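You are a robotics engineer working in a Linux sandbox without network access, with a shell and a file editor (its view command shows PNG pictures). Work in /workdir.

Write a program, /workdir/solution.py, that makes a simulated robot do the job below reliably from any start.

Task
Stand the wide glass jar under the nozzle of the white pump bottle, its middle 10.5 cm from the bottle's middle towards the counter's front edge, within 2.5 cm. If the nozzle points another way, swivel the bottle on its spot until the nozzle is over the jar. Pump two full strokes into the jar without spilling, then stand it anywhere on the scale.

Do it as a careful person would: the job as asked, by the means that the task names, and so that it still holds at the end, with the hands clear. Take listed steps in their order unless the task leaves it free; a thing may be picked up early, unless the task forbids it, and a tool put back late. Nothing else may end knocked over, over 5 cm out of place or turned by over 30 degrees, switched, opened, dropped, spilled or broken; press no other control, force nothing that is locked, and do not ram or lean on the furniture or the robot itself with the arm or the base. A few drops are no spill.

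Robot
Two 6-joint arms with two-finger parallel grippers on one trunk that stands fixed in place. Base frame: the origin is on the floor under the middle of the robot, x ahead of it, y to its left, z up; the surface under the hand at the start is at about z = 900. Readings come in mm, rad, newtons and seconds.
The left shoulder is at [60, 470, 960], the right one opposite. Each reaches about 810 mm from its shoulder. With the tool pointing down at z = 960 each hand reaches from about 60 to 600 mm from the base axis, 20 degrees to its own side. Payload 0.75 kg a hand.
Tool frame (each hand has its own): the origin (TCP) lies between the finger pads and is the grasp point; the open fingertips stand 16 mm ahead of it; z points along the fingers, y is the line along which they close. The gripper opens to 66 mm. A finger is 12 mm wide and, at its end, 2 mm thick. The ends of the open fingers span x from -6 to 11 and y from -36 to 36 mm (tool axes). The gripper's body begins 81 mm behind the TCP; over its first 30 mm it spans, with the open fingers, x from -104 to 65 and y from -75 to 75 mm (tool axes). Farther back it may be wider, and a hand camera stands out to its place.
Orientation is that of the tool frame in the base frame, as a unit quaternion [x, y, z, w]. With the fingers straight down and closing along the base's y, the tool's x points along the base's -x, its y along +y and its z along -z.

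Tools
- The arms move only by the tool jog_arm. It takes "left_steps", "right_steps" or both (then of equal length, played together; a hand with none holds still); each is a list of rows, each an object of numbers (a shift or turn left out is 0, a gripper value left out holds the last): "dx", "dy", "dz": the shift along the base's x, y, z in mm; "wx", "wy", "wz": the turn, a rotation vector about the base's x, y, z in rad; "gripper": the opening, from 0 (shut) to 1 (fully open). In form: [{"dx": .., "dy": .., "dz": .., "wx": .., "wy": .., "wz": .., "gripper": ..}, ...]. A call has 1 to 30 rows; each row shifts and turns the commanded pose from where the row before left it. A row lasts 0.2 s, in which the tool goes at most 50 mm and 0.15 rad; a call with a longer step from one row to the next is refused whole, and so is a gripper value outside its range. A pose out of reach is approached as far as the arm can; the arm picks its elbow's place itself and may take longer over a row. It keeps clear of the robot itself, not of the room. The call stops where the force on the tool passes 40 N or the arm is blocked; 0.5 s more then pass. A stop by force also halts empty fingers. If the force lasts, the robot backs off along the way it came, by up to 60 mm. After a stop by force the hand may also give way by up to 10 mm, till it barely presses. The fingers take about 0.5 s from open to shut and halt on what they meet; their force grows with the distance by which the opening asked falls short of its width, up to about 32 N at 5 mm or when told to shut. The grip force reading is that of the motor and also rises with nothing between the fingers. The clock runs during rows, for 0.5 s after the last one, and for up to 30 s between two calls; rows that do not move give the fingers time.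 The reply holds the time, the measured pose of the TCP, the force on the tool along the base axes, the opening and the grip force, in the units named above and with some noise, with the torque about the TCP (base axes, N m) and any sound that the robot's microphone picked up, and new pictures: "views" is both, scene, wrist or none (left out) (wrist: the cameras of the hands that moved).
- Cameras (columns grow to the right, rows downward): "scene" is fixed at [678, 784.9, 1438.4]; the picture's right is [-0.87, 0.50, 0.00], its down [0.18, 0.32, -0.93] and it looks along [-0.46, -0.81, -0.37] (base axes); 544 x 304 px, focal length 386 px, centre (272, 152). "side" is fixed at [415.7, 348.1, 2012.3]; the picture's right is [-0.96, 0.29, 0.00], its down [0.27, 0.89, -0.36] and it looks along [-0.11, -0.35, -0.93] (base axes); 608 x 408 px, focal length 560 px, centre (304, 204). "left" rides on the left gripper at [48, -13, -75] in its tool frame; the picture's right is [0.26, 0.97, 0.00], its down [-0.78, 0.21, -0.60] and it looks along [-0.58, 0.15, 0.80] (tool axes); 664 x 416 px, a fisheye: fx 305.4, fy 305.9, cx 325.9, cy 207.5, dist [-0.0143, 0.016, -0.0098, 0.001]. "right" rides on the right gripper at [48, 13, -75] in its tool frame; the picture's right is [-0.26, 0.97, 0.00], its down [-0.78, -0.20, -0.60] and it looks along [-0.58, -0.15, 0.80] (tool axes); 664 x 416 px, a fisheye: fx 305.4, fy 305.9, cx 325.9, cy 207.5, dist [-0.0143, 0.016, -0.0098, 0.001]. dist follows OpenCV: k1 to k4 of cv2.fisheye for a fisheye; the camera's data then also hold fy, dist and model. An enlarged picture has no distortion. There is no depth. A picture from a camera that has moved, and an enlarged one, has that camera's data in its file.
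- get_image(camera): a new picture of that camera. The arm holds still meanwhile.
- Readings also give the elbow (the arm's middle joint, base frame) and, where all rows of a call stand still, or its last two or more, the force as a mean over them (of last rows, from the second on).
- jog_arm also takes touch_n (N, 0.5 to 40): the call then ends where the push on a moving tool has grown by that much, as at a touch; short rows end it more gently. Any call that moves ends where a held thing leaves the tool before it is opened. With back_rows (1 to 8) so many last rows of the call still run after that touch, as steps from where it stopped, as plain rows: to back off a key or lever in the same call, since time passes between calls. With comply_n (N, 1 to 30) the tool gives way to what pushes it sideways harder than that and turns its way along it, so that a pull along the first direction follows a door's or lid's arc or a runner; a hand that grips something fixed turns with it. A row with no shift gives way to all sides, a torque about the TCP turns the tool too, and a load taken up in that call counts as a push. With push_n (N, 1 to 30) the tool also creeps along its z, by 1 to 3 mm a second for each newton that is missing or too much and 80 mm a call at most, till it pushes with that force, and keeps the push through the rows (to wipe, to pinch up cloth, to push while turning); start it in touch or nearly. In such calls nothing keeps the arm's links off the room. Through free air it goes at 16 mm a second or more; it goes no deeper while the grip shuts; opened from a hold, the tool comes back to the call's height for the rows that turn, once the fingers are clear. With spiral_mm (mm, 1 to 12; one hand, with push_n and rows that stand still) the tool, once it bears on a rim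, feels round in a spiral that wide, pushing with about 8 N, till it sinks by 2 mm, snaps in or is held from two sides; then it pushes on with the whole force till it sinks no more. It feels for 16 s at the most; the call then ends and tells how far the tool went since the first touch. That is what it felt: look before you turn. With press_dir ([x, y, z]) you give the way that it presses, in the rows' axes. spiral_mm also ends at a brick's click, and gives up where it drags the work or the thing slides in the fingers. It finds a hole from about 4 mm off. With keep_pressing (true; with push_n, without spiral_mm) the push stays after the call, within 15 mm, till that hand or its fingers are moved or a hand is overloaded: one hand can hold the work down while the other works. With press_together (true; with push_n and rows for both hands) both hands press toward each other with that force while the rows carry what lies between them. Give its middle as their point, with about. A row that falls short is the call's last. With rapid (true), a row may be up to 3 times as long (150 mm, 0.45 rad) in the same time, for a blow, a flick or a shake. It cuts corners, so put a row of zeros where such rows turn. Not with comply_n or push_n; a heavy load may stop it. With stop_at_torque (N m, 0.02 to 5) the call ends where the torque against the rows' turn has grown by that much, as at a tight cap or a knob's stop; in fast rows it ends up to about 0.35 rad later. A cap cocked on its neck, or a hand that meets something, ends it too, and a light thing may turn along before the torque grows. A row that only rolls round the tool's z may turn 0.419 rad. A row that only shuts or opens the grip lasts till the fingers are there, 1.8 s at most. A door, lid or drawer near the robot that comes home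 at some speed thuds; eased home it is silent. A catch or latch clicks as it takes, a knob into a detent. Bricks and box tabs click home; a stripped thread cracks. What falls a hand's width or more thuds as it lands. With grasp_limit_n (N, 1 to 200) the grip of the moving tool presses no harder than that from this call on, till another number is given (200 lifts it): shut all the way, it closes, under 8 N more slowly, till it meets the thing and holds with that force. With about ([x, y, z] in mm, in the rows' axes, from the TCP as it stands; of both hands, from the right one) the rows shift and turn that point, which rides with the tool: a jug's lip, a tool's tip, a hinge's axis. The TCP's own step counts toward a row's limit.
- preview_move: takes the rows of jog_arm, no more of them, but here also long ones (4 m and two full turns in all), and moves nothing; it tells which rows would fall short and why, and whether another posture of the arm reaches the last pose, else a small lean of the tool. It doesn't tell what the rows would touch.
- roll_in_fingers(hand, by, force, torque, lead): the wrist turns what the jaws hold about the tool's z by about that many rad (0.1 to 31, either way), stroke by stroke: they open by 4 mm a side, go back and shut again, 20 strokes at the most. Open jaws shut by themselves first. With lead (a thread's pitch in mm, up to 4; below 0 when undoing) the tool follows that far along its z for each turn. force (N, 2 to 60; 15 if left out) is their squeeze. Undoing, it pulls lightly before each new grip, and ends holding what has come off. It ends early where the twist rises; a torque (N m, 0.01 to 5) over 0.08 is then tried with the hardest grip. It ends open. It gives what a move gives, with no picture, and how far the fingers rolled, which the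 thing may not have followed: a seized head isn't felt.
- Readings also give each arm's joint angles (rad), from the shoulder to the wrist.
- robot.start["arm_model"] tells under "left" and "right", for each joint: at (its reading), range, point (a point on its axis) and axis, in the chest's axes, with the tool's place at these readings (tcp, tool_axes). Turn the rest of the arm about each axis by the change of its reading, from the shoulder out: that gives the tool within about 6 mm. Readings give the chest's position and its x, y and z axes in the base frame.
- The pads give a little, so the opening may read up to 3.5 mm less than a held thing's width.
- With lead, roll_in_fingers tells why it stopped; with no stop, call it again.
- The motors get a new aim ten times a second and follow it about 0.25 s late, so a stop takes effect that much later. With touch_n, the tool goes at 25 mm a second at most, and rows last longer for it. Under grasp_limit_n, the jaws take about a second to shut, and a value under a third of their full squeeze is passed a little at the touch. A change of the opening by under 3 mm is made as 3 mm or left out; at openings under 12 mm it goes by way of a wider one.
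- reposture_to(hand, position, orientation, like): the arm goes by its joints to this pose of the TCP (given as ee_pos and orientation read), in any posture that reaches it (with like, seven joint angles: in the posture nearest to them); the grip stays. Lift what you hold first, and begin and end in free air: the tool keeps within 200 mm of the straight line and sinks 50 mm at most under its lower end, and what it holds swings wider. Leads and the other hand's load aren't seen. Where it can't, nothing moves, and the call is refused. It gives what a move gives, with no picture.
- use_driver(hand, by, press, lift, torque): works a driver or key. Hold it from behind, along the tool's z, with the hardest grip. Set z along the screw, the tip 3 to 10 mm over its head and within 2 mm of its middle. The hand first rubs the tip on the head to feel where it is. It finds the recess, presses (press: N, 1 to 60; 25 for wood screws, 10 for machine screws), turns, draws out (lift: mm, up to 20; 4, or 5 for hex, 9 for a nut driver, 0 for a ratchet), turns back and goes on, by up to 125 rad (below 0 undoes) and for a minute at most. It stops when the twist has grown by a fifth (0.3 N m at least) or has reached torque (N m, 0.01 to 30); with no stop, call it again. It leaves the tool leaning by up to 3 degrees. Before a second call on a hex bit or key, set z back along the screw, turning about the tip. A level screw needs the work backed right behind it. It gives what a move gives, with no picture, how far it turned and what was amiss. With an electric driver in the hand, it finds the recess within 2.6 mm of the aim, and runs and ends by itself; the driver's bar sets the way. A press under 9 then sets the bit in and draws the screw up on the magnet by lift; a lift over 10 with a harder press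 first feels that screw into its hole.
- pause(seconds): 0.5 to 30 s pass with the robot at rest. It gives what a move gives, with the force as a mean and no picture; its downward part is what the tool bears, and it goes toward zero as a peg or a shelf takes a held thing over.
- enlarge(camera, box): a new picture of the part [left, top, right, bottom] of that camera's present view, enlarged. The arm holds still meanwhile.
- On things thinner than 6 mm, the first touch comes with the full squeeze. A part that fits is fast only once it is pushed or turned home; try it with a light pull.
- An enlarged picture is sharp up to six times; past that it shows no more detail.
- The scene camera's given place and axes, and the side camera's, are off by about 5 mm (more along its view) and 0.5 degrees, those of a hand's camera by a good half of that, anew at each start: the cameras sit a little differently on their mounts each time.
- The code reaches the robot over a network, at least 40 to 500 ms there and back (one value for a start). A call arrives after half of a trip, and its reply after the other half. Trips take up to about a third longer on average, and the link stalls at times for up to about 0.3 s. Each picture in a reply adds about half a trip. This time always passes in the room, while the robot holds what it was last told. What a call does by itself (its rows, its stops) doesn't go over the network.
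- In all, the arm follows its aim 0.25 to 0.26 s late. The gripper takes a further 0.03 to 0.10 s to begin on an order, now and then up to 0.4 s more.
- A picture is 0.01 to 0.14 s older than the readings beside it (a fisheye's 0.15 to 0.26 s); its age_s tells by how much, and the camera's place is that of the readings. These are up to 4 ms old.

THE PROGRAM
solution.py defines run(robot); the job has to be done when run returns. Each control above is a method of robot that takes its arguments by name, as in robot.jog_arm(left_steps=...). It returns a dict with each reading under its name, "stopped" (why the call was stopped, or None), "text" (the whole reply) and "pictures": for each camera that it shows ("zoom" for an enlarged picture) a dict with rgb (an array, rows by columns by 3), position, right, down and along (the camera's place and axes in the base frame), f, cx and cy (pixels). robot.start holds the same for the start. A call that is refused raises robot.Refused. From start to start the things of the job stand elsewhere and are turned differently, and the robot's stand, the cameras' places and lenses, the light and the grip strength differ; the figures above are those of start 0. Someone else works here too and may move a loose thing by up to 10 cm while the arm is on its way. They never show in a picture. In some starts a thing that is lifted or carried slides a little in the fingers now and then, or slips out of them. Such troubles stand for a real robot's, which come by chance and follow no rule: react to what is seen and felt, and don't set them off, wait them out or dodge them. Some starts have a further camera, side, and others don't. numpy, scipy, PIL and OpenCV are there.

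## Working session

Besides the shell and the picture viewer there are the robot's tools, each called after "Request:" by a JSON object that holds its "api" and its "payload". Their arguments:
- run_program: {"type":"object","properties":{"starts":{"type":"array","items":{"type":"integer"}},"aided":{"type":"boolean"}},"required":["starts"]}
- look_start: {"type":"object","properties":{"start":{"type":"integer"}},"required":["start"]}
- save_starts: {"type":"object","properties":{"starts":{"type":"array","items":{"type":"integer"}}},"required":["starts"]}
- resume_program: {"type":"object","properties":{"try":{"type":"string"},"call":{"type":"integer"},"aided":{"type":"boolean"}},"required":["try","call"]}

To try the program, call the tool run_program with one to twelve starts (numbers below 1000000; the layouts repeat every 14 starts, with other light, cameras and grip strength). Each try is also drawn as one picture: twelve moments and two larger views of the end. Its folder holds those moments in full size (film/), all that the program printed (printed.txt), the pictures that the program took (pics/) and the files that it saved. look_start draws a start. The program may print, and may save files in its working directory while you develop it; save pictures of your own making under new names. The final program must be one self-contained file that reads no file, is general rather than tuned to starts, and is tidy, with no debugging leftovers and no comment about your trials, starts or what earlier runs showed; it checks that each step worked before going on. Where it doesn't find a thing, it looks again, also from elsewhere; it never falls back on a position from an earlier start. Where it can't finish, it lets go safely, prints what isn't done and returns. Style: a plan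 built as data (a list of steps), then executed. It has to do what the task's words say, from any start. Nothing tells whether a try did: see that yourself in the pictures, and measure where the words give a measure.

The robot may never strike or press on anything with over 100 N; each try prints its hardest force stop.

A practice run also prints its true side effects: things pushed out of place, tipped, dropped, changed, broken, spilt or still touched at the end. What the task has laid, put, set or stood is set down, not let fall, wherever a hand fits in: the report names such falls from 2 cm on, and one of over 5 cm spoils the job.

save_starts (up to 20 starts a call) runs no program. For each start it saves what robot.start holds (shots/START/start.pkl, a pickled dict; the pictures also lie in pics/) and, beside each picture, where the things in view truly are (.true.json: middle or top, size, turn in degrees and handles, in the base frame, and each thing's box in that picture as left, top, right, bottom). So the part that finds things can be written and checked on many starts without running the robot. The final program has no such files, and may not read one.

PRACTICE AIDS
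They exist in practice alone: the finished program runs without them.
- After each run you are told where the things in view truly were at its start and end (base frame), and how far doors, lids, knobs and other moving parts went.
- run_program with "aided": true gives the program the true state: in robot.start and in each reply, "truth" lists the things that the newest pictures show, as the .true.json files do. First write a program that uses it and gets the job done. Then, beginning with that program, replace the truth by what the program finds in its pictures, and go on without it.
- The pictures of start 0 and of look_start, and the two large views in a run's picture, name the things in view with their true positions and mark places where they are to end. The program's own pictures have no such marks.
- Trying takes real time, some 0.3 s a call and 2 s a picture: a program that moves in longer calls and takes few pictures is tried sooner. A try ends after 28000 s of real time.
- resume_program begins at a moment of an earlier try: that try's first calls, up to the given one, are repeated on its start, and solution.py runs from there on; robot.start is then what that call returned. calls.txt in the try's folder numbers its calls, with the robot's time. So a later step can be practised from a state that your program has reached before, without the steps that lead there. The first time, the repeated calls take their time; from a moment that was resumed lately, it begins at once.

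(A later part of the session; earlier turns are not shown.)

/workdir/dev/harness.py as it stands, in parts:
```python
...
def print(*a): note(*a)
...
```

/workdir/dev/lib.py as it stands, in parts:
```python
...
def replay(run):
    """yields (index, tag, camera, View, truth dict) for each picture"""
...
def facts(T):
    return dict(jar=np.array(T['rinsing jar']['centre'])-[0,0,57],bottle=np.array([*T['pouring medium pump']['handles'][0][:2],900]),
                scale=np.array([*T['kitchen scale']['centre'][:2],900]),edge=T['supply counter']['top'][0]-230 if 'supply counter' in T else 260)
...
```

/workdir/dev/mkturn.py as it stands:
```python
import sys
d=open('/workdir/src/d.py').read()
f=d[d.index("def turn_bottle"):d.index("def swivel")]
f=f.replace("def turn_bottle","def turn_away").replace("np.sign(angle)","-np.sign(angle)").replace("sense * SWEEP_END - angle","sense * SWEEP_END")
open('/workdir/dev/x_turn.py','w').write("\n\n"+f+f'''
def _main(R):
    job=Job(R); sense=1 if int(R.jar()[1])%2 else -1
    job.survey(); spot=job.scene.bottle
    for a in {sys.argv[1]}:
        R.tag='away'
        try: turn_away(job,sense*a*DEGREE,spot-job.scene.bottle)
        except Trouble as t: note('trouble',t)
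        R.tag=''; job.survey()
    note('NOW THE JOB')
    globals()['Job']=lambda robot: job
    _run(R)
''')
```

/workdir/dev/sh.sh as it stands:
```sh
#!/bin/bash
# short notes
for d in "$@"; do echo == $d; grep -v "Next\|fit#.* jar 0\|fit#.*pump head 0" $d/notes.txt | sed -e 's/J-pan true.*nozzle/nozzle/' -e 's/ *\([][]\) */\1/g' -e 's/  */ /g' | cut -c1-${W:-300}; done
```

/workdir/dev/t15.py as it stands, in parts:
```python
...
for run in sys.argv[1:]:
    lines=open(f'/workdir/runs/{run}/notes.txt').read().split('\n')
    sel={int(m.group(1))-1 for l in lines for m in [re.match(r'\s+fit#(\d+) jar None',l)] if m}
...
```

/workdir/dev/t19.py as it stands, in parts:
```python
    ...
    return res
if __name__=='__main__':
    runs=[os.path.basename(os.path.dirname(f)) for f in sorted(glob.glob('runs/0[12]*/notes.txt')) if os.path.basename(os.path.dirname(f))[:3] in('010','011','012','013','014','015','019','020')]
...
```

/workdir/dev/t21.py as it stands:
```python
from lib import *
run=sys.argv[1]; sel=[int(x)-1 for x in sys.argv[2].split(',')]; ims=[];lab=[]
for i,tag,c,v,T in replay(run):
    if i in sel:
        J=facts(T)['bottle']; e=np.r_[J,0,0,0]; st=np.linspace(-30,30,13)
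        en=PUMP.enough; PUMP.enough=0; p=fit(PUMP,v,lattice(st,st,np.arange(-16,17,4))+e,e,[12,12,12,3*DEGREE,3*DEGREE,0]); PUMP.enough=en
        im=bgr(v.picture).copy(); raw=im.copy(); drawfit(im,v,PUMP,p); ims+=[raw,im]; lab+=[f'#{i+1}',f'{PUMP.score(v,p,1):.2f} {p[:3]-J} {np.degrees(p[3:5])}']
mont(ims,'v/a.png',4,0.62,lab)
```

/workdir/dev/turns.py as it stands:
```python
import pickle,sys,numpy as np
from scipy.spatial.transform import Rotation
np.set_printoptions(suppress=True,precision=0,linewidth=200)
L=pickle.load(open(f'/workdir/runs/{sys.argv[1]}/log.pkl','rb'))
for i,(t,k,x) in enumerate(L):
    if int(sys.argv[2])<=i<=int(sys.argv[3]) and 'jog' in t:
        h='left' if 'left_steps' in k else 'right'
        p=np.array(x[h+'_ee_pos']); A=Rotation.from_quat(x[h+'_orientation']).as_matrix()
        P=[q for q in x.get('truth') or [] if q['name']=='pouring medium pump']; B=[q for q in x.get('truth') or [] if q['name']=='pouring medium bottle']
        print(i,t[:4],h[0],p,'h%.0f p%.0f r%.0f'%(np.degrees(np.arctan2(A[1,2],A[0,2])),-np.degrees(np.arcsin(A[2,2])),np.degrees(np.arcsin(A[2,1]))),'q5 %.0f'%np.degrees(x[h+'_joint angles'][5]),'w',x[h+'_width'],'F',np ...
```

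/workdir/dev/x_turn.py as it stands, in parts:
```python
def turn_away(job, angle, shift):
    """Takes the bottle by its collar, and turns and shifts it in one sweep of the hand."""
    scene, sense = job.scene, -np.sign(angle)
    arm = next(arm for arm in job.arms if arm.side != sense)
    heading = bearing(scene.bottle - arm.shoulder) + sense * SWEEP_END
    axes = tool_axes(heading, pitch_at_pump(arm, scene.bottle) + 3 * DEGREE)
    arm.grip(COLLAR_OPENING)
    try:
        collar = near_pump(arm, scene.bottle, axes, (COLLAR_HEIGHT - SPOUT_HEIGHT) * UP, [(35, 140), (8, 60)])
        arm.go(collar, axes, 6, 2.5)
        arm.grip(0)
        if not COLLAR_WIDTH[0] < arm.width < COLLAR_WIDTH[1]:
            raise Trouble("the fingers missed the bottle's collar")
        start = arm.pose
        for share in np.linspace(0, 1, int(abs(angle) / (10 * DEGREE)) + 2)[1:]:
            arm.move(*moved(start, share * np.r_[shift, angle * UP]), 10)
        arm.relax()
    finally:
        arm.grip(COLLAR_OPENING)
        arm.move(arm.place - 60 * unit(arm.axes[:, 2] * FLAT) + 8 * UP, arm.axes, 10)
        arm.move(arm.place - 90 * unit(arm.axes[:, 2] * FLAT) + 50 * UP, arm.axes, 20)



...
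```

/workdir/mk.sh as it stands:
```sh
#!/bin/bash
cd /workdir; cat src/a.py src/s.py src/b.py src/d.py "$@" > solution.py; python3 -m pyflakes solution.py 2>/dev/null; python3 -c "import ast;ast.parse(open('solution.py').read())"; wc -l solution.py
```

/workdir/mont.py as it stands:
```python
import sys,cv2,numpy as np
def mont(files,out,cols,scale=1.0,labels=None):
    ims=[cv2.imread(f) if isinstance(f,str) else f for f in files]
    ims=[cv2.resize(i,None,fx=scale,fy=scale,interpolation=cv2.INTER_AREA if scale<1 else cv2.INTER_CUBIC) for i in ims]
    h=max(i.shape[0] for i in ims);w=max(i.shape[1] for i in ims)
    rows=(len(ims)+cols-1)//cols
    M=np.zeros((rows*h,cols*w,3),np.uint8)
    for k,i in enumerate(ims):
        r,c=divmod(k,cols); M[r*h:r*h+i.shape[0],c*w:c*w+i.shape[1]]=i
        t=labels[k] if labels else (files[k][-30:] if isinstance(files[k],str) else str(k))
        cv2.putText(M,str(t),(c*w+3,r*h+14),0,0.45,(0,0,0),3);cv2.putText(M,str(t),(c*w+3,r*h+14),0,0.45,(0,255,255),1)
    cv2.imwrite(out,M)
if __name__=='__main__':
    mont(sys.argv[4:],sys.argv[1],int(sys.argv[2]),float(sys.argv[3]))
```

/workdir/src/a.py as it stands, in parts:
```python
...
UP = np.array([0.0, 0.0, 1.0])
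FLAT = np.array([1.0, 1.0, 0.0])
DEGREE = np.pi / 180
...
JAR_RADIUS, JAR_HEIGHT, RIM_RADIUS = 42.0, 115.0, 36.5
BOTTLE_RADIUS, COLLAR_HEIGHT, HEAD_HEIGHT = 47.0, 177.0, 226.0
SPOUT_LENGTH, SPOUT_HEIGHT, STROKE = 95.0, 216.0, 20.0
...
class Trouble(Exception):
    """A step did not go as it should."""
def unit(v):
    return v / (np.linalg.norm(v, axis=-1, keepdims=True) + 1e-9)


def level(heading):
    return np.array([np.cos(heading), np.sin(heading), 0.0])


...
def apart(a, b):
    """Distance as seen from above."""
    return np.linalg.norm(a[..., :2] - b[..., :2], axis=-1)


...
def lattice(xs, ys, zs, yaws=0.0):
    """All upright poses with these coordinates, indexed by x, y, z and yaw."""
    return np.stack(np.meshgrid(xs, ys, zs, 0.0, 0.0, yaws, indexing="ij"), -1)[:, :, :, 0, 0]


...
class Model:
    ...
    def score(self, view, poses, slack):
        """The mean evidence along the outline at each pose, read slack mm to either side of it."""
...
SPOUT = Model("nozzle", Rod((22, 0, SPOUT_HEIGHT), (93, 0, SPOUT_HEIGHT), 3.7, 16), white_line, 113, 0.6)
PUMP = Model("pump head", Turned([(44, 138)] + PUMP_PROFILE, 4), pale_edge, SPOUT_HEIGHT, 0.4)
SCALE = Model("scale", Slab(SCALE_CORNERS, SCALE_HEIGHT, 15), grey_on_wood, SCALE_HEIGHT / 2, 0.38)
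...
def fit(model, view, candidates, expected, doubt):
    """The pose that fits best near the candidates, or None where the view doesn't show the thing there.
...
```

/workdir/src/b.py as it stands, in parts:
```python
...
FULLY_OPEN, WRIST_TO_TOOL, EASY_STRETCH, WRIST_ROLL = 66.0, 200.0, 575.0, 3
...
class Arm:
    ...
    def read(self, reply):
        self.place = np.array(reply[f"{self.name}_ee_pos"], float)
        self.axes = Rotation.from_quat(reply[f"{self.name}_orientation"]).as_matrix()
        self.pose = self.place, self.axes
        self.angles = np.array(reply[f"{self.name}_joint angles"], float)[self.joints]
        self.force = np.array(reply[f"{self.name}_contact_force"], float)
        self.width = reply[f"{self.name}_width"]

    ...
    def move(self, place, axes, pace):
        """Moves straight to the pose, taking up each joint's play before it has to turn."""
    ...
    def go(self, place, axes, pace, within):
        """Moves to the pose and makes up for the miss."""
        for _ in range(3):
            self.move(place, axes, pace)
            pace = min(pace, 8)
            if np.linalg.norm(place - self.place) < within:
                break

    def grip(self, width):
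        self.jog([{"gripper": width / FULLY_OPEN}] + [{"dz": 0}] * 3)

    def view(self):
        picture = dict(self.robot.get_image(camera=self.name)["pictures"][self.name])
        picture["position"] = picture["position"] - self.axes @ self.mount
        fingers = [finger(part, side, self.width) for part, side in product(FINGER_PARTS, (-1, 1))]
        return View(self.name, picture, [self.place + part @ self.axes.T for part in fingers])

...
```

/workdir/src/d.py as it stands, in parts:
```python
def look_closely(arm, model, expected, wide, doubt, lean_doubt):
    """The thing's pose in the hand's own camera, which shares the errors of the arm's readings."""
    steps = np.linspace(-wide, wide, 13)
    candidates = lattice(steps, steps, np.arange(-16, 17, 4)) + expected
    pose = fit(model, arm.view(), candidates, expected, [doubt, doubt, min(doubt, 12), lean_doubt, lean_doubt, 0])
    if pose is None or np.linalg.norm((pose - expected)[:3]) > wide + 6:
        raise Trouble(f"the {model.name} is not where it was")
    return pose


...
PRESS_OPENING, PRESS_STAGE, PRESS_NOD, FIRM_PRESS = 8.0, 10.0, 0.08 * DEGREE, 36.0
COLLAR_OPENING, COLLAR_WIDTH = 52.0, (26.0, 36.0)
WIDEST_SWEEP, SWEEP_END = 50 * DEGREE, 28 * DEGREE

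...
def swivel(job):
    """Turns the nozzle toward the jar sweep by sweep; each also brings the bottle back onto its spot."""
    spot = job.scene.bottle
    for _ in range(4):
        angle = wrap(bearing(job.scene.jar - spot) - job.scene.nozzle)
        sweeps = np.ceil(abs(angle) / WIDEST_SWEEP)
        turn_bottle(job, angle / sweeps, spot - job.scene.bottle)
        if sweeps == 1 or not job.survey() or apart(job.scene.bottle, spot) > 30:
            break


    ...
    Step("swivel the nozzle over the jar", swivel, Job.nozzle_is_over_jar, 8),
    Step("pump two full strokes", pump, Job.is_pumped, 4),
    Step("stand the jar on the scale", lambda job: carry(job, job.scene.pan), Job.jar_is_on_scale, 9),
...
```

View /workdir/v/a.png

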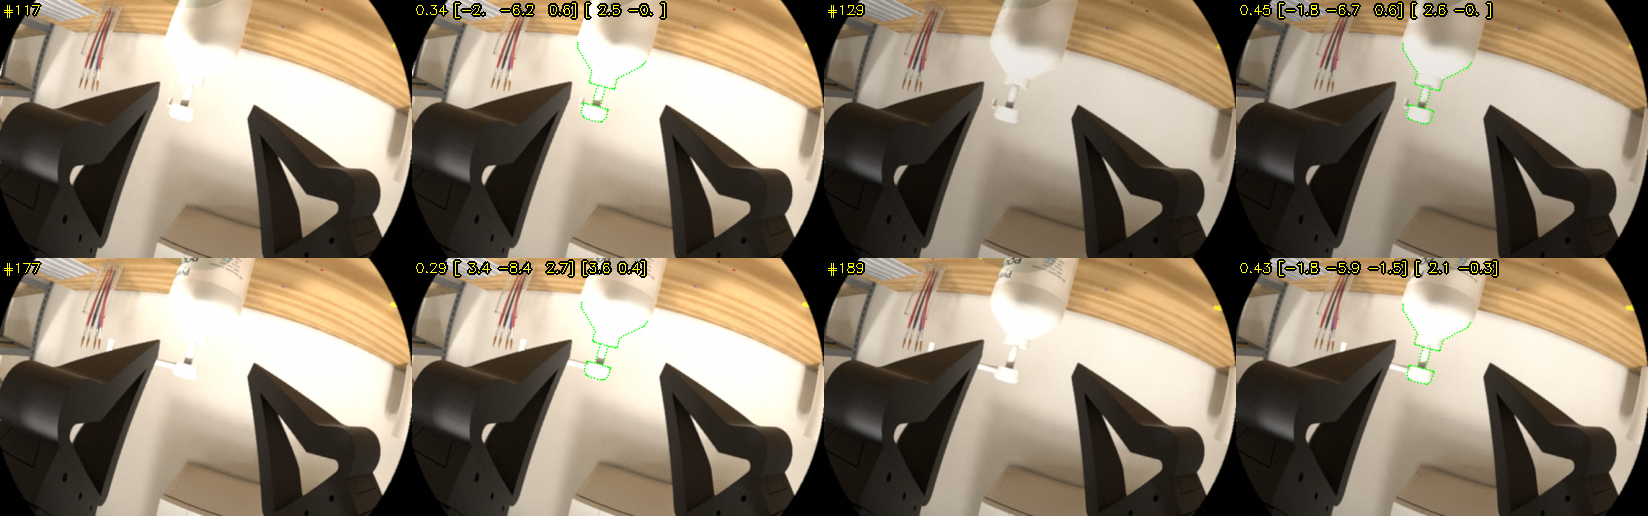

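```bash
cd /workdir; python3 - <<'E'
def sub(f,a,b,n=1):
    s=open(f).read(); assert s.count(a)==n,(f,a,s.count(a)); open(f,'w').write(s.replace(a,b))
sub('src/d.py','''    pose = fit(model, arm.view(), candidates, expected, [doubt, doubt, min(doubt, 12), lean_doubt, lean_doubt, 0])
    if pose is None or np.linalg.norm((pose - expected)[:3]) > wide + 6:
        raise Trouble(f"the {model.name} is not where it was")
    return pose
''','''    for _ in range(3):
        pose = fit(model, arm.view(), candidates, expected, [doubt, doubt, min(doubt, 12), lean_doubt, lean_doubt, 0])
        if pose is not None and np.linalg.norm((pose - expected)[:3]) < wide + 6:
            return pose
    raise Trouble(f"the {model.name} is not where it was")
''')
sub('src/a.py','47.0, 177.0, 226.0','47.0, 183.0, 226.0')
sub('src/d.py','''COLLAR_OPENING, COLLAR_WIDTH = 52.0, (26.0, 36.0)
WIDEST_SWEEP, SWEEP_END = 50 * DEGREE, 28 * DEGREE''','''COLLAR_WIDTH, WIDEST_SWEEP, SWEEP_END, SAFE_SHIFT = (26.0, 36.0), 50 * DEGREE, 28 * DEGREE, 15.0''')
sub('src/d.py','''    arm.grip(COLLAR_OPENING)
    try:''','''    shift = unit(shift) * min(np.linalg.norm(shift), SAFE_SHIFT)
    try:''')
sub('src/d.py','''        arm.grip(COLLAR_OPENING)
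        arm.move(arm.place - 60 * unit(arm.axes[:, 2] * FLAT) + 8 * UP, arm.axes, 10)
''','''        height = arm.place[2]
        arm.grip(FULLY_OPEN)
        arm.move(arm.place * FLAT - 60 * unit(arm.axes[:, 2] * FLAT) + (height + 20) * UP, arm.axes, 10)
''')
sub('src/d.py','apart(job.scene.bottle, spot) > 30','apart(job.scene.bottle, spot) > 40')
sub('src/d.py','Job.is_pumped, 4)','Job.is_pumped, 5)')
E
python3 dev/mkturn.py "(48,48,48)"; ./mk.sh dev/harness.py dev/x_turn.py
```

```text
963 solution.py
```

Request:
{"api": "run_program", "payload": {"starts": [39,41,33], "aided": true}}

```text
start 39: the program ran to its end; ended at 503 s after 350 calls; force stops 0; side effects: medium was pushed out of place; picture: runs/022_start39/film.png
truly, at the start (base frame, mm): rinsing jar middle [360.0, -103.0, 957.0], turned -90.0 degrees; supply counter top [540.0, 50.0, 900.0], turned -90.0 degrees; pouring medium pump middle [576.0, 31.0, 1114.0], slid to -0.0 (shut 0.0, open 20.0); kitchen scale pan top [418.0, 267.0, 918.0], turned -90.0 degrees; lid middle [459.0, 423.0, 1041.0], turned -67.0 degrees; lid middle [468.0, 518.0, 1041.0], turned -98.0 degrees; large paint bottle middle [459.0, 423.0, 974.0], turned -67.0 degrees; large paint bottle middle [468.0, 518.0, 974.0], turned -98.0 degrees; lid middle [490.0, 643.0, 1041.0], turned -94.0 degrees; large paint bottle middle [490.0, 643.0, 974.0], turned -94.0 degrees; kitchen scale middle [400.0, 267.0, 909.0], turned -90.0 degrees; kitchen scale tare button middle [314.0, 212.0, 919.0], slid to -0.0 (shut 0.0, open 2.0); painting rag middle [581.0, -511.0, 901.0], its own corners [[410.0, -369.0, 902.0], [439.0, -671.0, 902.0], [742.0, -647.0, 901.0], [713.0, -346.0, 901.0]], 100% lying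 open; art brush middle [685.0, -269.0, 1026.0], turned -72.0 degrees
truly, at the end (base frame, mm): rinsing jar middle [411.0, 267.0, 975.0], turned -76.0 degrees; pouring medium pump middle [519.0, 52.0, 1115.0], slid to -0.0 (shut 0.0, open 20.0); kitchen scale pan top [418.0, 267.0, 918.0], turned -90.0 degrees; lid middle [459.0, 423.0, 1041.0], turned -67.0 degrees; lid middle [468.0, 518.0, 1041.0], turned -98.0 degrees; kitchen scale tare button middle [314.0, 212.0, 919.0], slid to -0.0 (shut 0.0, open 2.0); large paint bottle middle [459.0, 423.0, 974.0], turned -67.0 degrees; kitchen scale middle [400.0, 267.0, 909.0], turned -90.0 degrees; large paint bottle middle [468.0, 518.0, 974.0], turned -98.0 degrees; pouring medium bottle middle [536.0, 55.0, 991.0], turned -80.0 degrees
truly, parts that move: pouring medium pump slides from 0 (shut) to 20 (open) mm: -0 at the start, -0 to 20 on the way, -0 at the end; kitchen scale tare button slides from 0 (shut) to 2 (open) mm: -0 at the start, -0 to -0 on the way, -0 at the end; top supply chest drawer slides from 0 (shut) to 475 (open) mm: 0 at the start, 0 to 0 on the way, 0 at the end
The job is done.

start 41: the program ran to its end; ended at 528 s after 322 calls; force stops 0; side effects: none; picture: runs/022_start41/film.png
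truly, at the start (base frame, mm): rinsing jar middle [322.0, -170.0, 957.0], turned -90.0 degrees; supply counter top [490.0, 0.0, 900.0], turned -90.0 degrees; pouring medium pump middle [505.0, 15.0, 1114.0], slid to -0.0 (shut 0.0, open 20.0); kitchen scale pan top [380.0, 200.0, 918.0], turned -90.0 degrees; lid middle [430.0, 451.0, 1041.0], turned -98.0 degrees; lid middle [421.0, 356.0, 1041.0], turned -67.0 degrees; lid middle [452.0, 576.0, 1041.0], turned -94.0 degrees; large paint bottle middle [430.0, 451.0, 974.0], turned -98.0 degrees; large paint bottle middle [421.0, 356.0, 974.0], turned -67.0 degrees; large paint bottle middle [452.0, 576.0, 974.0], turned -94.0 degrees; painting rag middle [531.0, -561.0, 901.0], its own corners [[360.0, -419.0, 902.0], [389.0, -721.0, 902.0], [692.0, -697.0, 901.0], [663.0, -396.0, 901.0]], 100% lying open; kitchen scale middle [362.0, 200.0, 909.0], turned -90.0 degrees; art brush middle [635.0, -319.0, 1026.0], turned -72.0 degrees; art brush middle [645.0, -312.0, 1026.0], turned -40.0 degrees; kitchen scale tare button middle [276.0, 145.0, 919.0], slid to -0.0 (shut 0.0, open 2.0); art brush middle [643.0, -285.0, 1024.0], turned 5.0 degrees
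truly, at the end (base frame, mm): rinsing jar middle [375.0, 198.0, 975.0], turned -58.0 degrees; supply counter top [490.0, 0.0, 900.0], turned -90.0 degrees; pouring medium pump middle [502.0, 19.0, 1115.0], slid to -0.0 (shut 0.0, open 20.0); kitchen scale pan top [380.0, 200.0, 918.0], turned -90.0 degrees; lid middle [421.0, 356.0, 1041.0], turned -67.0 degrees; lid middle [430.0, 451.0, 1041.0], turned -98.0 degrees; large paint bottle middle [421.0, 356.0, 974.0], turned -67.0 degrees; kitchen scale tare button middle [276.0, 145.0, 919.0], slid to -0.0 (shut 0.0, open 2.0); large paint bottle middle [430.0, 451.0, 974.0], turned -98.0 degrees; kitchen scale middle [362.0, 200.0, 909.0], turned -90.0 degrees; lid middle [452.0, 576.0, 1041.0], turned -94.0 degrees; pouring medium bottle middle [519.0, 17.0, 991.0], turned -98.0 degrees; art brush middle [643.0, -285.0, 1024.0], turned 5.0 degrees; art brush middle [635.0, -319.0, 1026.0], turned -72.0 degrees; art brush middle [650.0, -295.0, 1026.0], turned 8.0 degrees; art brush middle [645.0, -312.0, 1026.0], turned -40.0 degrees
truly, parts that move: pouring medium pump slides from 0 (shut) to 20 (open) mm: -0 at the start, -0 to 20 on the way, -0 at the end; kitchen scale tare button slides from 0 (shut) to 2 (open) mm: -0 at the start, -0 to -0 on the way, -0 at the end; top supply chest drawer slides from 0 (shut) to 475 (open) mm: 0 at the start, 0 to 0 on the way, 0 at the end
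The job is done.

start 33: the program ran to its end; ended at 447 s after 266 calls; force stops 0; side effects: none; picture: runs/022_start33/film.png
truly, at the start (base frame, mm): rinsing jar middle [293.0, -170.0, 957.0], turned -90.0 degrees; supply counter top [490.0, 0.0, 900.0], turned -90.0 degrees; pouring medium pump middle [505.0, 19.0, 1114.0], slid to -0.0 (shut 0.0, open 20.0); kitchen scale pan top [351.0, 200.0, 918.0], turned -90.0 degrees; lid middle [401.0, 451.0, 1041.0], turned -98.0 degrees; lid middle [392.0, 356.0, 1041.0], turned -67.0 degrees; lid middle [423.0, 576.0, 1041.0], turned -94.0 degrees; large paint bottle middle [401.0, 451.0, 974.0], turned -98.0 degrees; large paint bottle middle [392.0, 356.0, 974.0], turned -67.0 degrees; large paint bottle middle [423.0, 576.0, 974.0], turned -94.0 degrees; painting rag middle [531.0, -561.0, 901.0], its own corners [[360.0, -419.0, 902.0], [389.0, -721.0, 902.0], [692.0, -697.0, 901.0], [663.0, -396.0, 901.0]], 100% lying open; kitchen scale middle [333.0, 200.0, 909.0], turned -90.0 degrees; art brush middle [635.0, -319.0, 1026.0], turned -72.0 degrees; art brush middle [645.0, -312.0, 1026.0], turned -40.0 degrees; kitchen scale tare button middle [247.0, 145.0, 919.0], slid to -0.0 (shut 0.0, open 2.0); art brush middle [643.0, -285.0, 1024.0], turned 5.0 degrees
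truly, at the end (base frame, mm): rinsing jar middle [354.0, 200.0, 975.0], turned -88.0 degrees; supply counter top [490.0, 0.0, 900.0], turned -90.0 degrees; pouring medium pump middle [506.0, 16.0, 1115.0], slid to -0.0 (shut 0.0, open 20.0); kitchen scale pan top [351.0, 200.0, 918.0], turned -90.0 degrees; lid middle [392.0, 356.0, 1041.0], turned -67.0 degrees; lid middle [401.0, 451.0, 1041.0], turned -98.0 degrees; large paint bottle middle [392.0, 356.0, 974.0], turned -67.0 degrees; large paint bottle middle [401.0, 451.0, 974.0], turned -98.0 degrees; kitchen scale tare button middle [247.0, 145.0, 919.0], slid to -0.0 (shut 0.0, open 2.0); kitchen scale middle [333.0, 200.0, 909.0], turned -90.0 degrees; lid middle [423.0, 576.0, 1041.0], turned -94.0 degrees; pouring medium bottle middle [523.0, 14.0, 991.0], turned -94.0 degrees; large paint bottle middle [423.0, 576.0, 974.0], turned -94.0 degrees
truly, parts that move: pouring medium pump slides from 0 (shut) to 20 (open) mm: -0 at the start, -0 to 20 on the way, -0 at the end; kitchen scale tare button slides from 0 (shut) to 2 (open) mm: -0 at the start, -0 to -0 on the way, -0 at the end; top supply chest drawer slides from 0 (shut) to 475 (open) mm: 0 at the start, 0 to 0 on the way, 0 at the end
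The job is done.
```

```bash
cd /workdir; W=170 dev/sh.sh runs/022_* | grep -v "confirm\|down\|stroke\|took" | sed -e 's/tilt 0//' -e 's/seen.*nozzle/nozzle/' -e 's/front.*//' | cut -c1-170; python3 dev/turns.py 022_start39 7 60 | grep away| cut -c1-130 | sed 's/array//'
```

```text
== runs/022_start33
 survey#7 jar[293. -170. 900.] bottle[522. 19.]J-B true[-229. -189.]nozzle 180/180 
 survey#27 jar[293. -170. 900.] bottle[535. 10.]J-B true[-242. -180.]nozzle 129/130 
 survey#47 jar[293. -170. 900.] bottle[534. 8.]J-B true[-241. -178.]nozzle 81/80 
 survey#68 jar[293. -170. 900.] bottle[535. 10.]J-B true[-242. -180.]nozzle 30/28 
NOW THE JOB
 survey#72 jar[293. -170. 900.] bottle[535. 10.]J-B true[-242. -180.]nozzle 30/28 
 survey#102 jar[428. 9. 900.] bottle[535. 10.]J-B true[-107. -1.]nozzle 30/28 
 survey#121 jar[428. 9. 900.] bottle[521. 18.]J-B true[-93. -9.]nozzle 69/69 
 survey#140 jar[428. 9. 900.] bottle[522. 16.]J-B true[-94. -7.]nozzle 105/106 
 survey#159 jar[428. 9. 900.] bottle[524. 14.]J-B true[-96. -5.]nozzle 144/144 
 survey#178 jar[428. 9. 900.] bottle[523. 15.]J-B true[-95. -6.]nozzle 174/177 
 survey#237 jar[428. 9. 900.] bottle[523. 14.]J-B true[-95. -5.]nozzle 177/173 
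 survey#267 jar[354. 200. 918.] bottle[523. 14.]J-B true[-169. 186.]nozzle 177/173 
The job is done.
== runs/022_start39
 survey#7 jar[360. -103. 900.] bottle[593. 31.]J-B true[-233. -134.]nozzle 180/180 
 survey#27 jar[360. -103. 900.] bottle[573. 48.]J-B true[-213. -151.]nozzle 225/225 
 survey#47 jar[360. -103. 900.] bottle[585. 50.]J-B true[-225. -153.]nozzle 276/280 
 survey#67 jar[360. -103. 900.] bottle[563. 54.]J-B true[-203. -157.]nozzle 324/329 
NOW THE JOB
 survey#71 jar[360. -103. 900.] bottle[563. 54.]J-B true[-203. -157.]nozzle 324/329 
 survey#104 jar[463. 47. 900.] bottle[563. 54.]J-B true[-100. -7.]nozzle 324/329 
 survey#124 jar[463. 47. 900.] bottle[555. 46.]J-B true[-92. 1.]nozzle 273/277 
 survey#144 jar[463. 47. 900.] bottle[555. 50.]J-B true[-92. -3.]nozzle 231/232 
 fit#146 pump head None
 fit#147 pump head None
 fit#148 pump head None
That did not work: the pump head is not where it was.
 survey#156 jar[463. 47. 900.] bottle[555. 50.]J-B true[-92. -3.]nozzle 231/232 
 survey#176 jar[459. 48. 900.] bottle[548. 52.]J-B true[-89. -4.]nozzle 198/204 
 survey#193 jar[454. 47. 900.] bottle[544. 53.]J-B true[-90. -6.]nozzle 195/197 
 survey#221 jar[427. 58. 900.] bottle[544. 53.]J-B true[-117. 5.]nozzle 195/197 
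 survey#247 jar[434. 53. 900.] bottle[544. 53.]J-B true[-110. 0.]nozzle 195/197 
 survey#266 jar[434. 53. 900.] bottle[536. 55.]J-B true[-102. -2.]nozzle 186/190 
 survey#320 jar[434. 53. 900.] bottle[536. 55.]J-B true[-102. -2.]nozzle 186/190 
 survey#351 jar[411. 267. 918.] bottle[536. 55.]J-B true[-125. 212.]nozzle 189/190 
The job is done.
== runs/022_start41
 survey#7 jar[322. -170. 900.] bottle[522. 15.]J-B true[-200. -185.]nozzle 180/180 
 survey#27 jar[322. -170. 900.] bottle[512. 29.]J-B true[-190. -199.]nozzle 132/128 
 survey#47 jar[322. -170. 900.] bottle[509. 27.]J-B true[-187. -197.]nozzle 87/83 
 survey#68 jar[322. -170. 900.] bottle[513. 26.]J-B true[-191. -196.]nozzle 42/40 
NOW THE JOB
 survey#72 jar[322. -170. 900.] bottle[513. 26.]J-B true[-191. -196.]nozzle 42/40 
 fit#77 jar None
 fit#78 jar None
 fit#79 jar None
That did not work: the jar is not where it was.
 survey#88 jar[377. -153. 900.] bottle[513. 26.]J-B true[-136. -179.]nozzle 42/40 
 survey#118 jar[405. 26. 900.] bottle[513. 26.]J-B true[-108. 0.]nozzle 42/40 
 survey#138 jar[405. 26. 900.] bottle[521. 19.]J-B true[-116. 7.]nozzle 84/83 
 survey#158 jar[405. 26. 900.] bottle[524. 19.]J-B true[-119. 7.]nozzle 129/126 
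 survey#176 jar[405. 26. 900.] bottle[518. 21.]J-B true[-113. 5.]nozzle 150/149 
 survey#195 jar[405. 26. 900.] bottle[519. 17.]J-B true[-114. 9.]nozzle 174/173 
 survey#221 jar[412. 25. 900.] bottle[519. 17.]J-B true[-107. 8.]nozzle 171/173 
 survey#275 jar[412. 25. 900.] bottle[519. 17.]J-B true[-107. 8.]nozzle 171/173 
That did not work: the jar slides in the fingers.
 survey#293 jar[398. 15. 900.] bottle[519. 17.]J-B true[-121. -2.]nozzle 174/173 
 survey#323 jar[375. 198. 918.] bottle[519. 17.]J-B true[-144. 181.]nozzle 171/173 
The job is done.
7 away l [ 540.  150. 1114.] h-68 p23 r1 q5 48 w 66.0 F [-17.   5.  -4.] [ 593.   31. 1126.] (([593.,  31., 991.]), 0, -90.0)
9 away l [ 577.   89. 1082.] h-68 p21 r0 q5 43 w 66.0 F [-16.   9.  -3.] [ 593.   31. 1126.] (([593.,  31., 991.]), 0, -90.0)
11 away l [ 592.   29. 1074.] h-68 p21 r-0 q5 41 w 66.0 F [-20.  14.  -4.] [ 593.   31. 1126.] (([593.,  31., 991.]), 0, -90.
12 away l [ 593.   27. 1079.] h-67 p20 r1 q5 41 w 31.9 F [-17.   9.  -2.] [ 593.   31. 1126.] (([592.,  31., 991.]), 0, -90.0
13 away l [ 593.   28. 1082.] h-57 p20 r3 q5 28 w 29.1 F [ 23. -14.  -0.] [ 594.   32. 1126.] (([594.,  32., 991.]), 0, -82.0
14 away l [ 593.   28. 1085.] h-48 p20 r2 q5 18 w 29.1 F [ 23. -11.   0.] [ 594.   33. 1126.] (([594.,  33., 991.]), 0, -72.0
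15 away l [ 591.   26. 1088.] h-39 p19 r1 q5 13 w 29.1 F [-14.  15.   0.] [ 595.   34. 1127.] (([594.,  32., 992.]), 1, -61.0
16 away l [ 592.   23. 1087.] h-30 p19 r0 q5 19 w 29.1 F [-10.  11.   4.] [ 597.   34. 1127.] (([596.,  31., 992.]), 1, -51.0
17 away l [ 592.   26. 1087.] h-20 p20 r-0 q5 31 w 29.1 F [-8. 10.  6.] [ 597.   37. 1127.] (([596.,  34., 992.]), 1, -40.0) 
18 away l [ 592.   26. 1087.] h-20 p20 r-0 q5 31 w 29.1 F [-3.  4.  3.] [ 597.   37. 1127.] (([596.,  34., 992.]), 1, -40.0) 
19 away l [ 593.   30. 1075.] h-19 p21 r-1 q5 32 w 66.0 F [ 3. -5.  5.] [ 594.   30. 1126.] (([594.,  30., 991.]), 0, -36.0) 
20 away l [ 538.   54. 1085.] h-18 p24 r-2 q5 34 w 66.0 F [ 15. -17.   1.] [ 573.   48. 1126.] (([573.,  48., 991.]), 0, -44.
21 away l [ 452.   81. 1138.] h-18 p24 r-2 q5 41 w 66.0 F [ 10. -12.   2.] [ 573.   48. 1126.] (([573.,  48., 991.]), 0, -44.
27 away l [ 520.  173. 1117.] h-68 p25 r1 q5 50 w 66.0 F [-15.   5.  -5.] [ 573.   48. 1126.] (([573.,  48., 991.]), 0, -44.0
29 away l [ 553.  108. 1082.] h-68 p25 r0 q5 44 w 66.0 F [-15.   8.  -3.] [ 573.   48. 1126.] (([573.,  48., 991.]), 0, -44.0
31 away l [ 569.   46. 1076.] h-68 p25 r-0 q5 42 w 66.0 F [-18.  12.  -3.] [ 573.   48. 1126.] (([573.,  48., 991.]), 0, -44.
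32 away l [ 571.   46. 1080.] h-68 p24 r1 q5 41 w 31.9 F [-3.  4.  3.] [ 571.   49. 1126.] (([571.,  49., 991.]), 0, -47.0)  
33 away l [ 572.   44. 1082.] h-59 p24 r2 q5 31 w 30.7 F [ 22. -13.  -0.] [ 574.   46. 1126.] (([574.,  46., 991.]), 0, -38.0
34 away l [ 574.   43. 1085.] h-48 p23 r2 q5 20 w 30.7 F [ 20. -11.   1.] [ 577.   47. 1126.] (([577.,  46., 991.]), 0, -27.0
35 away l [ 578.   40. 1087.] h-39 p23 r1 q5 17 w 30.7 F [-4.  4.  4.] [ 581.   46. 1126.] (([582.,  45., 991.]), 0, -17.0)  
36 away l [ 580.   39. 1087.] h-30 p23 r1 q5 22 w 30.7 F [-8. 10.  2.] [ 586.   47. 1126.] (([587.,  46., 991.]), 0, -7.0)  
37 away l [ 584.   40. 1086.] h-20 p23 r1 q5 33 w 30.7 F [-8. 14.  6.] [ 590.   49. 1126.] (([590.,  49., 991.]), 0, 3.0)  
38 away l [ 584.   40. 1086.] h-20 p23 r1 q5 33 w 30.7 F [ 18. -16.  13.] [ 589.   49. 1126.] (([589.,  49., 991.]), 0, 3.0) 
39 away l [ 580.   38. 1078.] h-20 p25 r-1 q5 33 w 65.7 F [-1.  2.  3.] [ 589.   49. 1126.] (([589.,  49., 991.]), 0, 3.0)  
40 away l [ 521.   57. 1087.] h-20 p27 r-2 q5 34 w 65.7 F [ 14. -15.   1.] [ 585.   50. 1126.] (([585.,  50., 991.]), 0, 9.0)
41 away l [ 434.   90. 1140.] h-20 p27 r-3 q5 42 w 65.7 F [ 10. -14.   3.] [ 585.   50. 1126.] (([585.,  50., 991.]), 0, 9.0)
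47 away l [ 532.  172. 1114.] h-67 p25 r1 q5 49 w 65.7 F [-15.   4.  -5.] [ 585.   50. 1126.] (([585.,  50., 991.]), 0, 9.0) 
49 away l [ 570.  106. 1083.] h-67 p24 r0 q5 44 w 65.7 F [-17.   9.  -4.] [ 585.   50. 1126.] (([585.,  50., 991.]), 0, 9.0) 
51 away l [ 583.   48. 1074.] h-67 p23 r0 q5 41 w 65.7 F [-19.  11.  -3.] [ 585.   50. 1126.] (([585.,  50., 991.]), 0, 9.0) 
52 away l [ 584.   47. 1079.] h-67 p23 r1 q5 41 w 32.5 F [-10.   7.  -0.] [ 584.   50. 1126.] (([584.,  50., 991.]), 0, 8.0) 
53 away l [ 584.   44. 1081.] h-57 p23 r3 q5 30 w 31.3 F [ 22. -12.   0.] [ 586.   47. 1126.] (([586.,  47., 991.]), 0, 17.0)
54 away l [ 587.   43. 1085.] h-47 p22 r1 q5 19 w 30.7 F [ 22. -12.   2.] [ 588.   47. 1126.] (([589.,  46., 991.]), 0, 28.0)
55 away l [ 586.   38. 1086.] h-38 p22 r1 q5 16 w 30.4 F [-5.  6.  5.] [ 590.   44. 1126.] (([590.,  44., 991.]), 0, 37.0)  
56 away l [ 588.   33. 1086.] h-28 p22 r0 q5 23 w 30.4 F [-9. 13.  4.] [ 593.   42. 1126.] (([593.,  42., 991.]), 0, 48.0)  
57 away l [ 589.   34. 1086.] h-19 p22 r0 q5 33 w 30.4 F [-7. 12.  8.] [ 594.   43. 1126.] (([594.,  43., 991.]), 0, 57.0)  
58 away l [ 588.   34. 1086.] h-19 p22 r0 q5 33 w 30.4 F [ 14. -16.  14.] [ 593.   43. 1126.] (([593.,  43., 991.]), 0, 57.0)
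59 away l [ 587.   35. 1073.] h-19 p24 r-1 q5 33 w 66.0 F [ 3. -4.  4.] [ 593.   43. 1126.] (([593.,  43., 991.]), 0, 57.0)  
60 away l [ 528.   56. 1082.] h-18 p26 r-1 q5 35 w 66.0 F [ 14. -16.   1.] [ 563.   54. 1126.] (([563.,  54., 991.]), 0, 57.0
```

```bash
cd /workdir; python3 dev/t21.py 022_start39 146,147,148,158; grep "fit#15[0-9]\|fit#16" runs/022_start39/notes.txt
```

```text
    fit#158 pump head 0.62 err [-6.6 -6.1  6. ] lean [ 2.6 -2.6] moved [-6.5  1.7  6. ]
    fit#160 pump head 0.81 err [-4.9 -7.7  3.2] lean [ 3.1 -2.8] moved [ 1.7 -1.6 -2.8]
```

View /workdir/v/a.png

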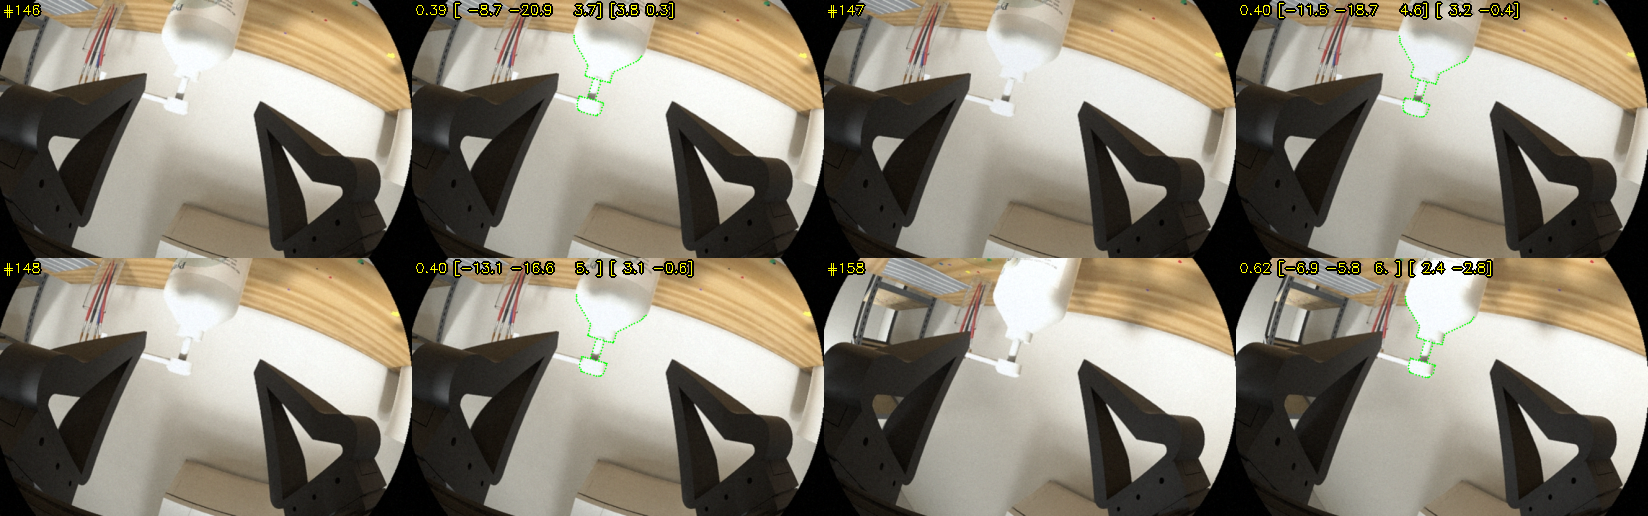

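```bash
cd /workdir; cat > dev/t22.py <<'E'
from lib import *
import re
from multiprocessing import Pool
PUMP.enough=0
def one(run):
    lines=open(f'/workdir/runs/{run}/notes.txt').read().split('\n'); sel={}; k=0
    for l in lines:
        m=re.match(r'\s+fit#(\d+) pump head',l)
        if m: sel[int(m.group(1))-1]=k; k+=1
        else: k=0
    sel={i:k for i,k in list(sel.items())[:3]}; out=[]; rng=np.random.default_rng(1)
    for i,tag,c,v,T in replay(run):
        if i in sel:
            w,d,l=(30,12,3) if sel[i]==0 else (15,5,1.5); st=np.linspace(-w,w,13)
            for a in rng.uniform(0,6.28,4):
                r=rng.uniform(50,100); e=np.r_[facts(T)['bottle']+r*level(a),0,0,0]
                p=fit(PUMP,v,lattice(st,st,np.arange(-16,17,4))+e,e,[d,d,min(d,12),l*DEGREE,l*DEGREE,0])
                if np.linalg.norm((p-e)[:3])<w+6 and apart(p,facts(T)['bottle'])>25: out.append((sel[i],PUMP.score(v,p,1)))
    return out
if __name__=='__main__':
    runs=[os.path.basename(d) for d in sorted(glob.glob('runs/01[345]_*')+glob.glob('runs/020_*'))]
    R=np.array(sum(Pool(2).map(one,runs,1),[]))
    for k in range(3): print(k,(R[:,0]==k).sum(),np.sort(R[R[:,0]==k,1]*100)[-12:].round())
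E
OMP_NUM_THREADS=1 timeout 570 python3 dev/t22.py
```

```text
0 45 [51. 53. 53. 53. 55. 55. 55. 57. 59. 60. 61. 66.]
1 63 [50. 50. 51. 52. 52. 53. 53. 54. 54. 55. 55. 57.]
2 64 [31. 31. 31. 31. 32. 33. 33. 33. 34. 35. 36. 38.]
```

```bash
cd /workdir; python3 - <<'E'
import glob,re,numpy as np
np.set_printoptions(suppress=True,precision=1,linewidth=200)
S=[[],[],[]]
for f in sorted(glob.glob('runs/01[3-9]_*/notes.txt')+glob.glob('runs/02*/notes.txt')):
    k=0
    for l in open(f):
        m=re.match(r'\s+fit#\d+ pump head (\S+) err \[(.*?)\].*moved \[(.*?)\]',l)
        if m:
            if k<3: S[k].append((np.linalg.norm(np.array(m.group(2).split(),float)),np.linalg.norm(np.array(m.group(3).split(),float))))
            k+=1
        else: k=0
for s in S: s=np.array(s); print(len(s),'err',np.sort(s[:,0])[-8:],'moved',np.sort(s[:,1])[-8:])
E
```

```text
75 err [20.  20.  20.3 20.3 20.7 20.9 22.2 22.5] moved [21.9 22.3 22.7 22.8 23.5 23.6 23.7 23.9]
75 err [15.4 15.8 16.5 16.5 16.7 17.3 17.8 18.1] moved [ 9.4  9.5  9.5  9.5  9.6  9.7 10.2 11.1]
25 err [7.6 7.6 7.9 8.  8.3 8.7 8.9 9.7] moved [5.3 5.8 6.1 6.2 6.3 7.3 7.6 8.9]
```

```bash
cd /workdir; python3 - <<'E'
def sub(f,a,b,n=1):
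    s=open(f).read(); assert s.count(a)==n,(f,a,s.count(a)); open(f,'w').write(s.replace(a,b))
sub('src/a.py','pale_edge, SPOUT_HEIGHT, 0.4)','pale_edge, SPOUT_HEIGHT, 0.33)')
sub('src/d.py','''        height = arm.place[2]
        arm.grip(FULLY_OPEN)
        arm.move(arm.place * FLAT - 60 * unit(arm.axes[:, 2] * FLAT) + (height + 20) * UP, arm.axes, 10)
        arm.move(arm.place - 90 * unit(arm.axes[:, 2] * FLAT) + 50 * UP, arm.axes, 20)
''','''        (place, axes), ahead = arm.pose, unit(arm.axes[:, 2] * FLAT)
        arm.grip(FULLY_OPEN)
        arm.go(place, axes, 6, 4)
        arm.move(place - 50 * ahead + 25 * UP, axes, 10)
        arm.move(place - 150 * ahead + 70 * UP, axes, 20)
''')
sub('src/d.py','50 * DEGREE, 28 * DEGREE','50 * DEGREE, 31 * DEGREE')
E
python3 dev/mkturn.py "(48,48)"; ./mk.sh dev/harness.py dev/x_turn.py
```

```text
965 solution.py
```

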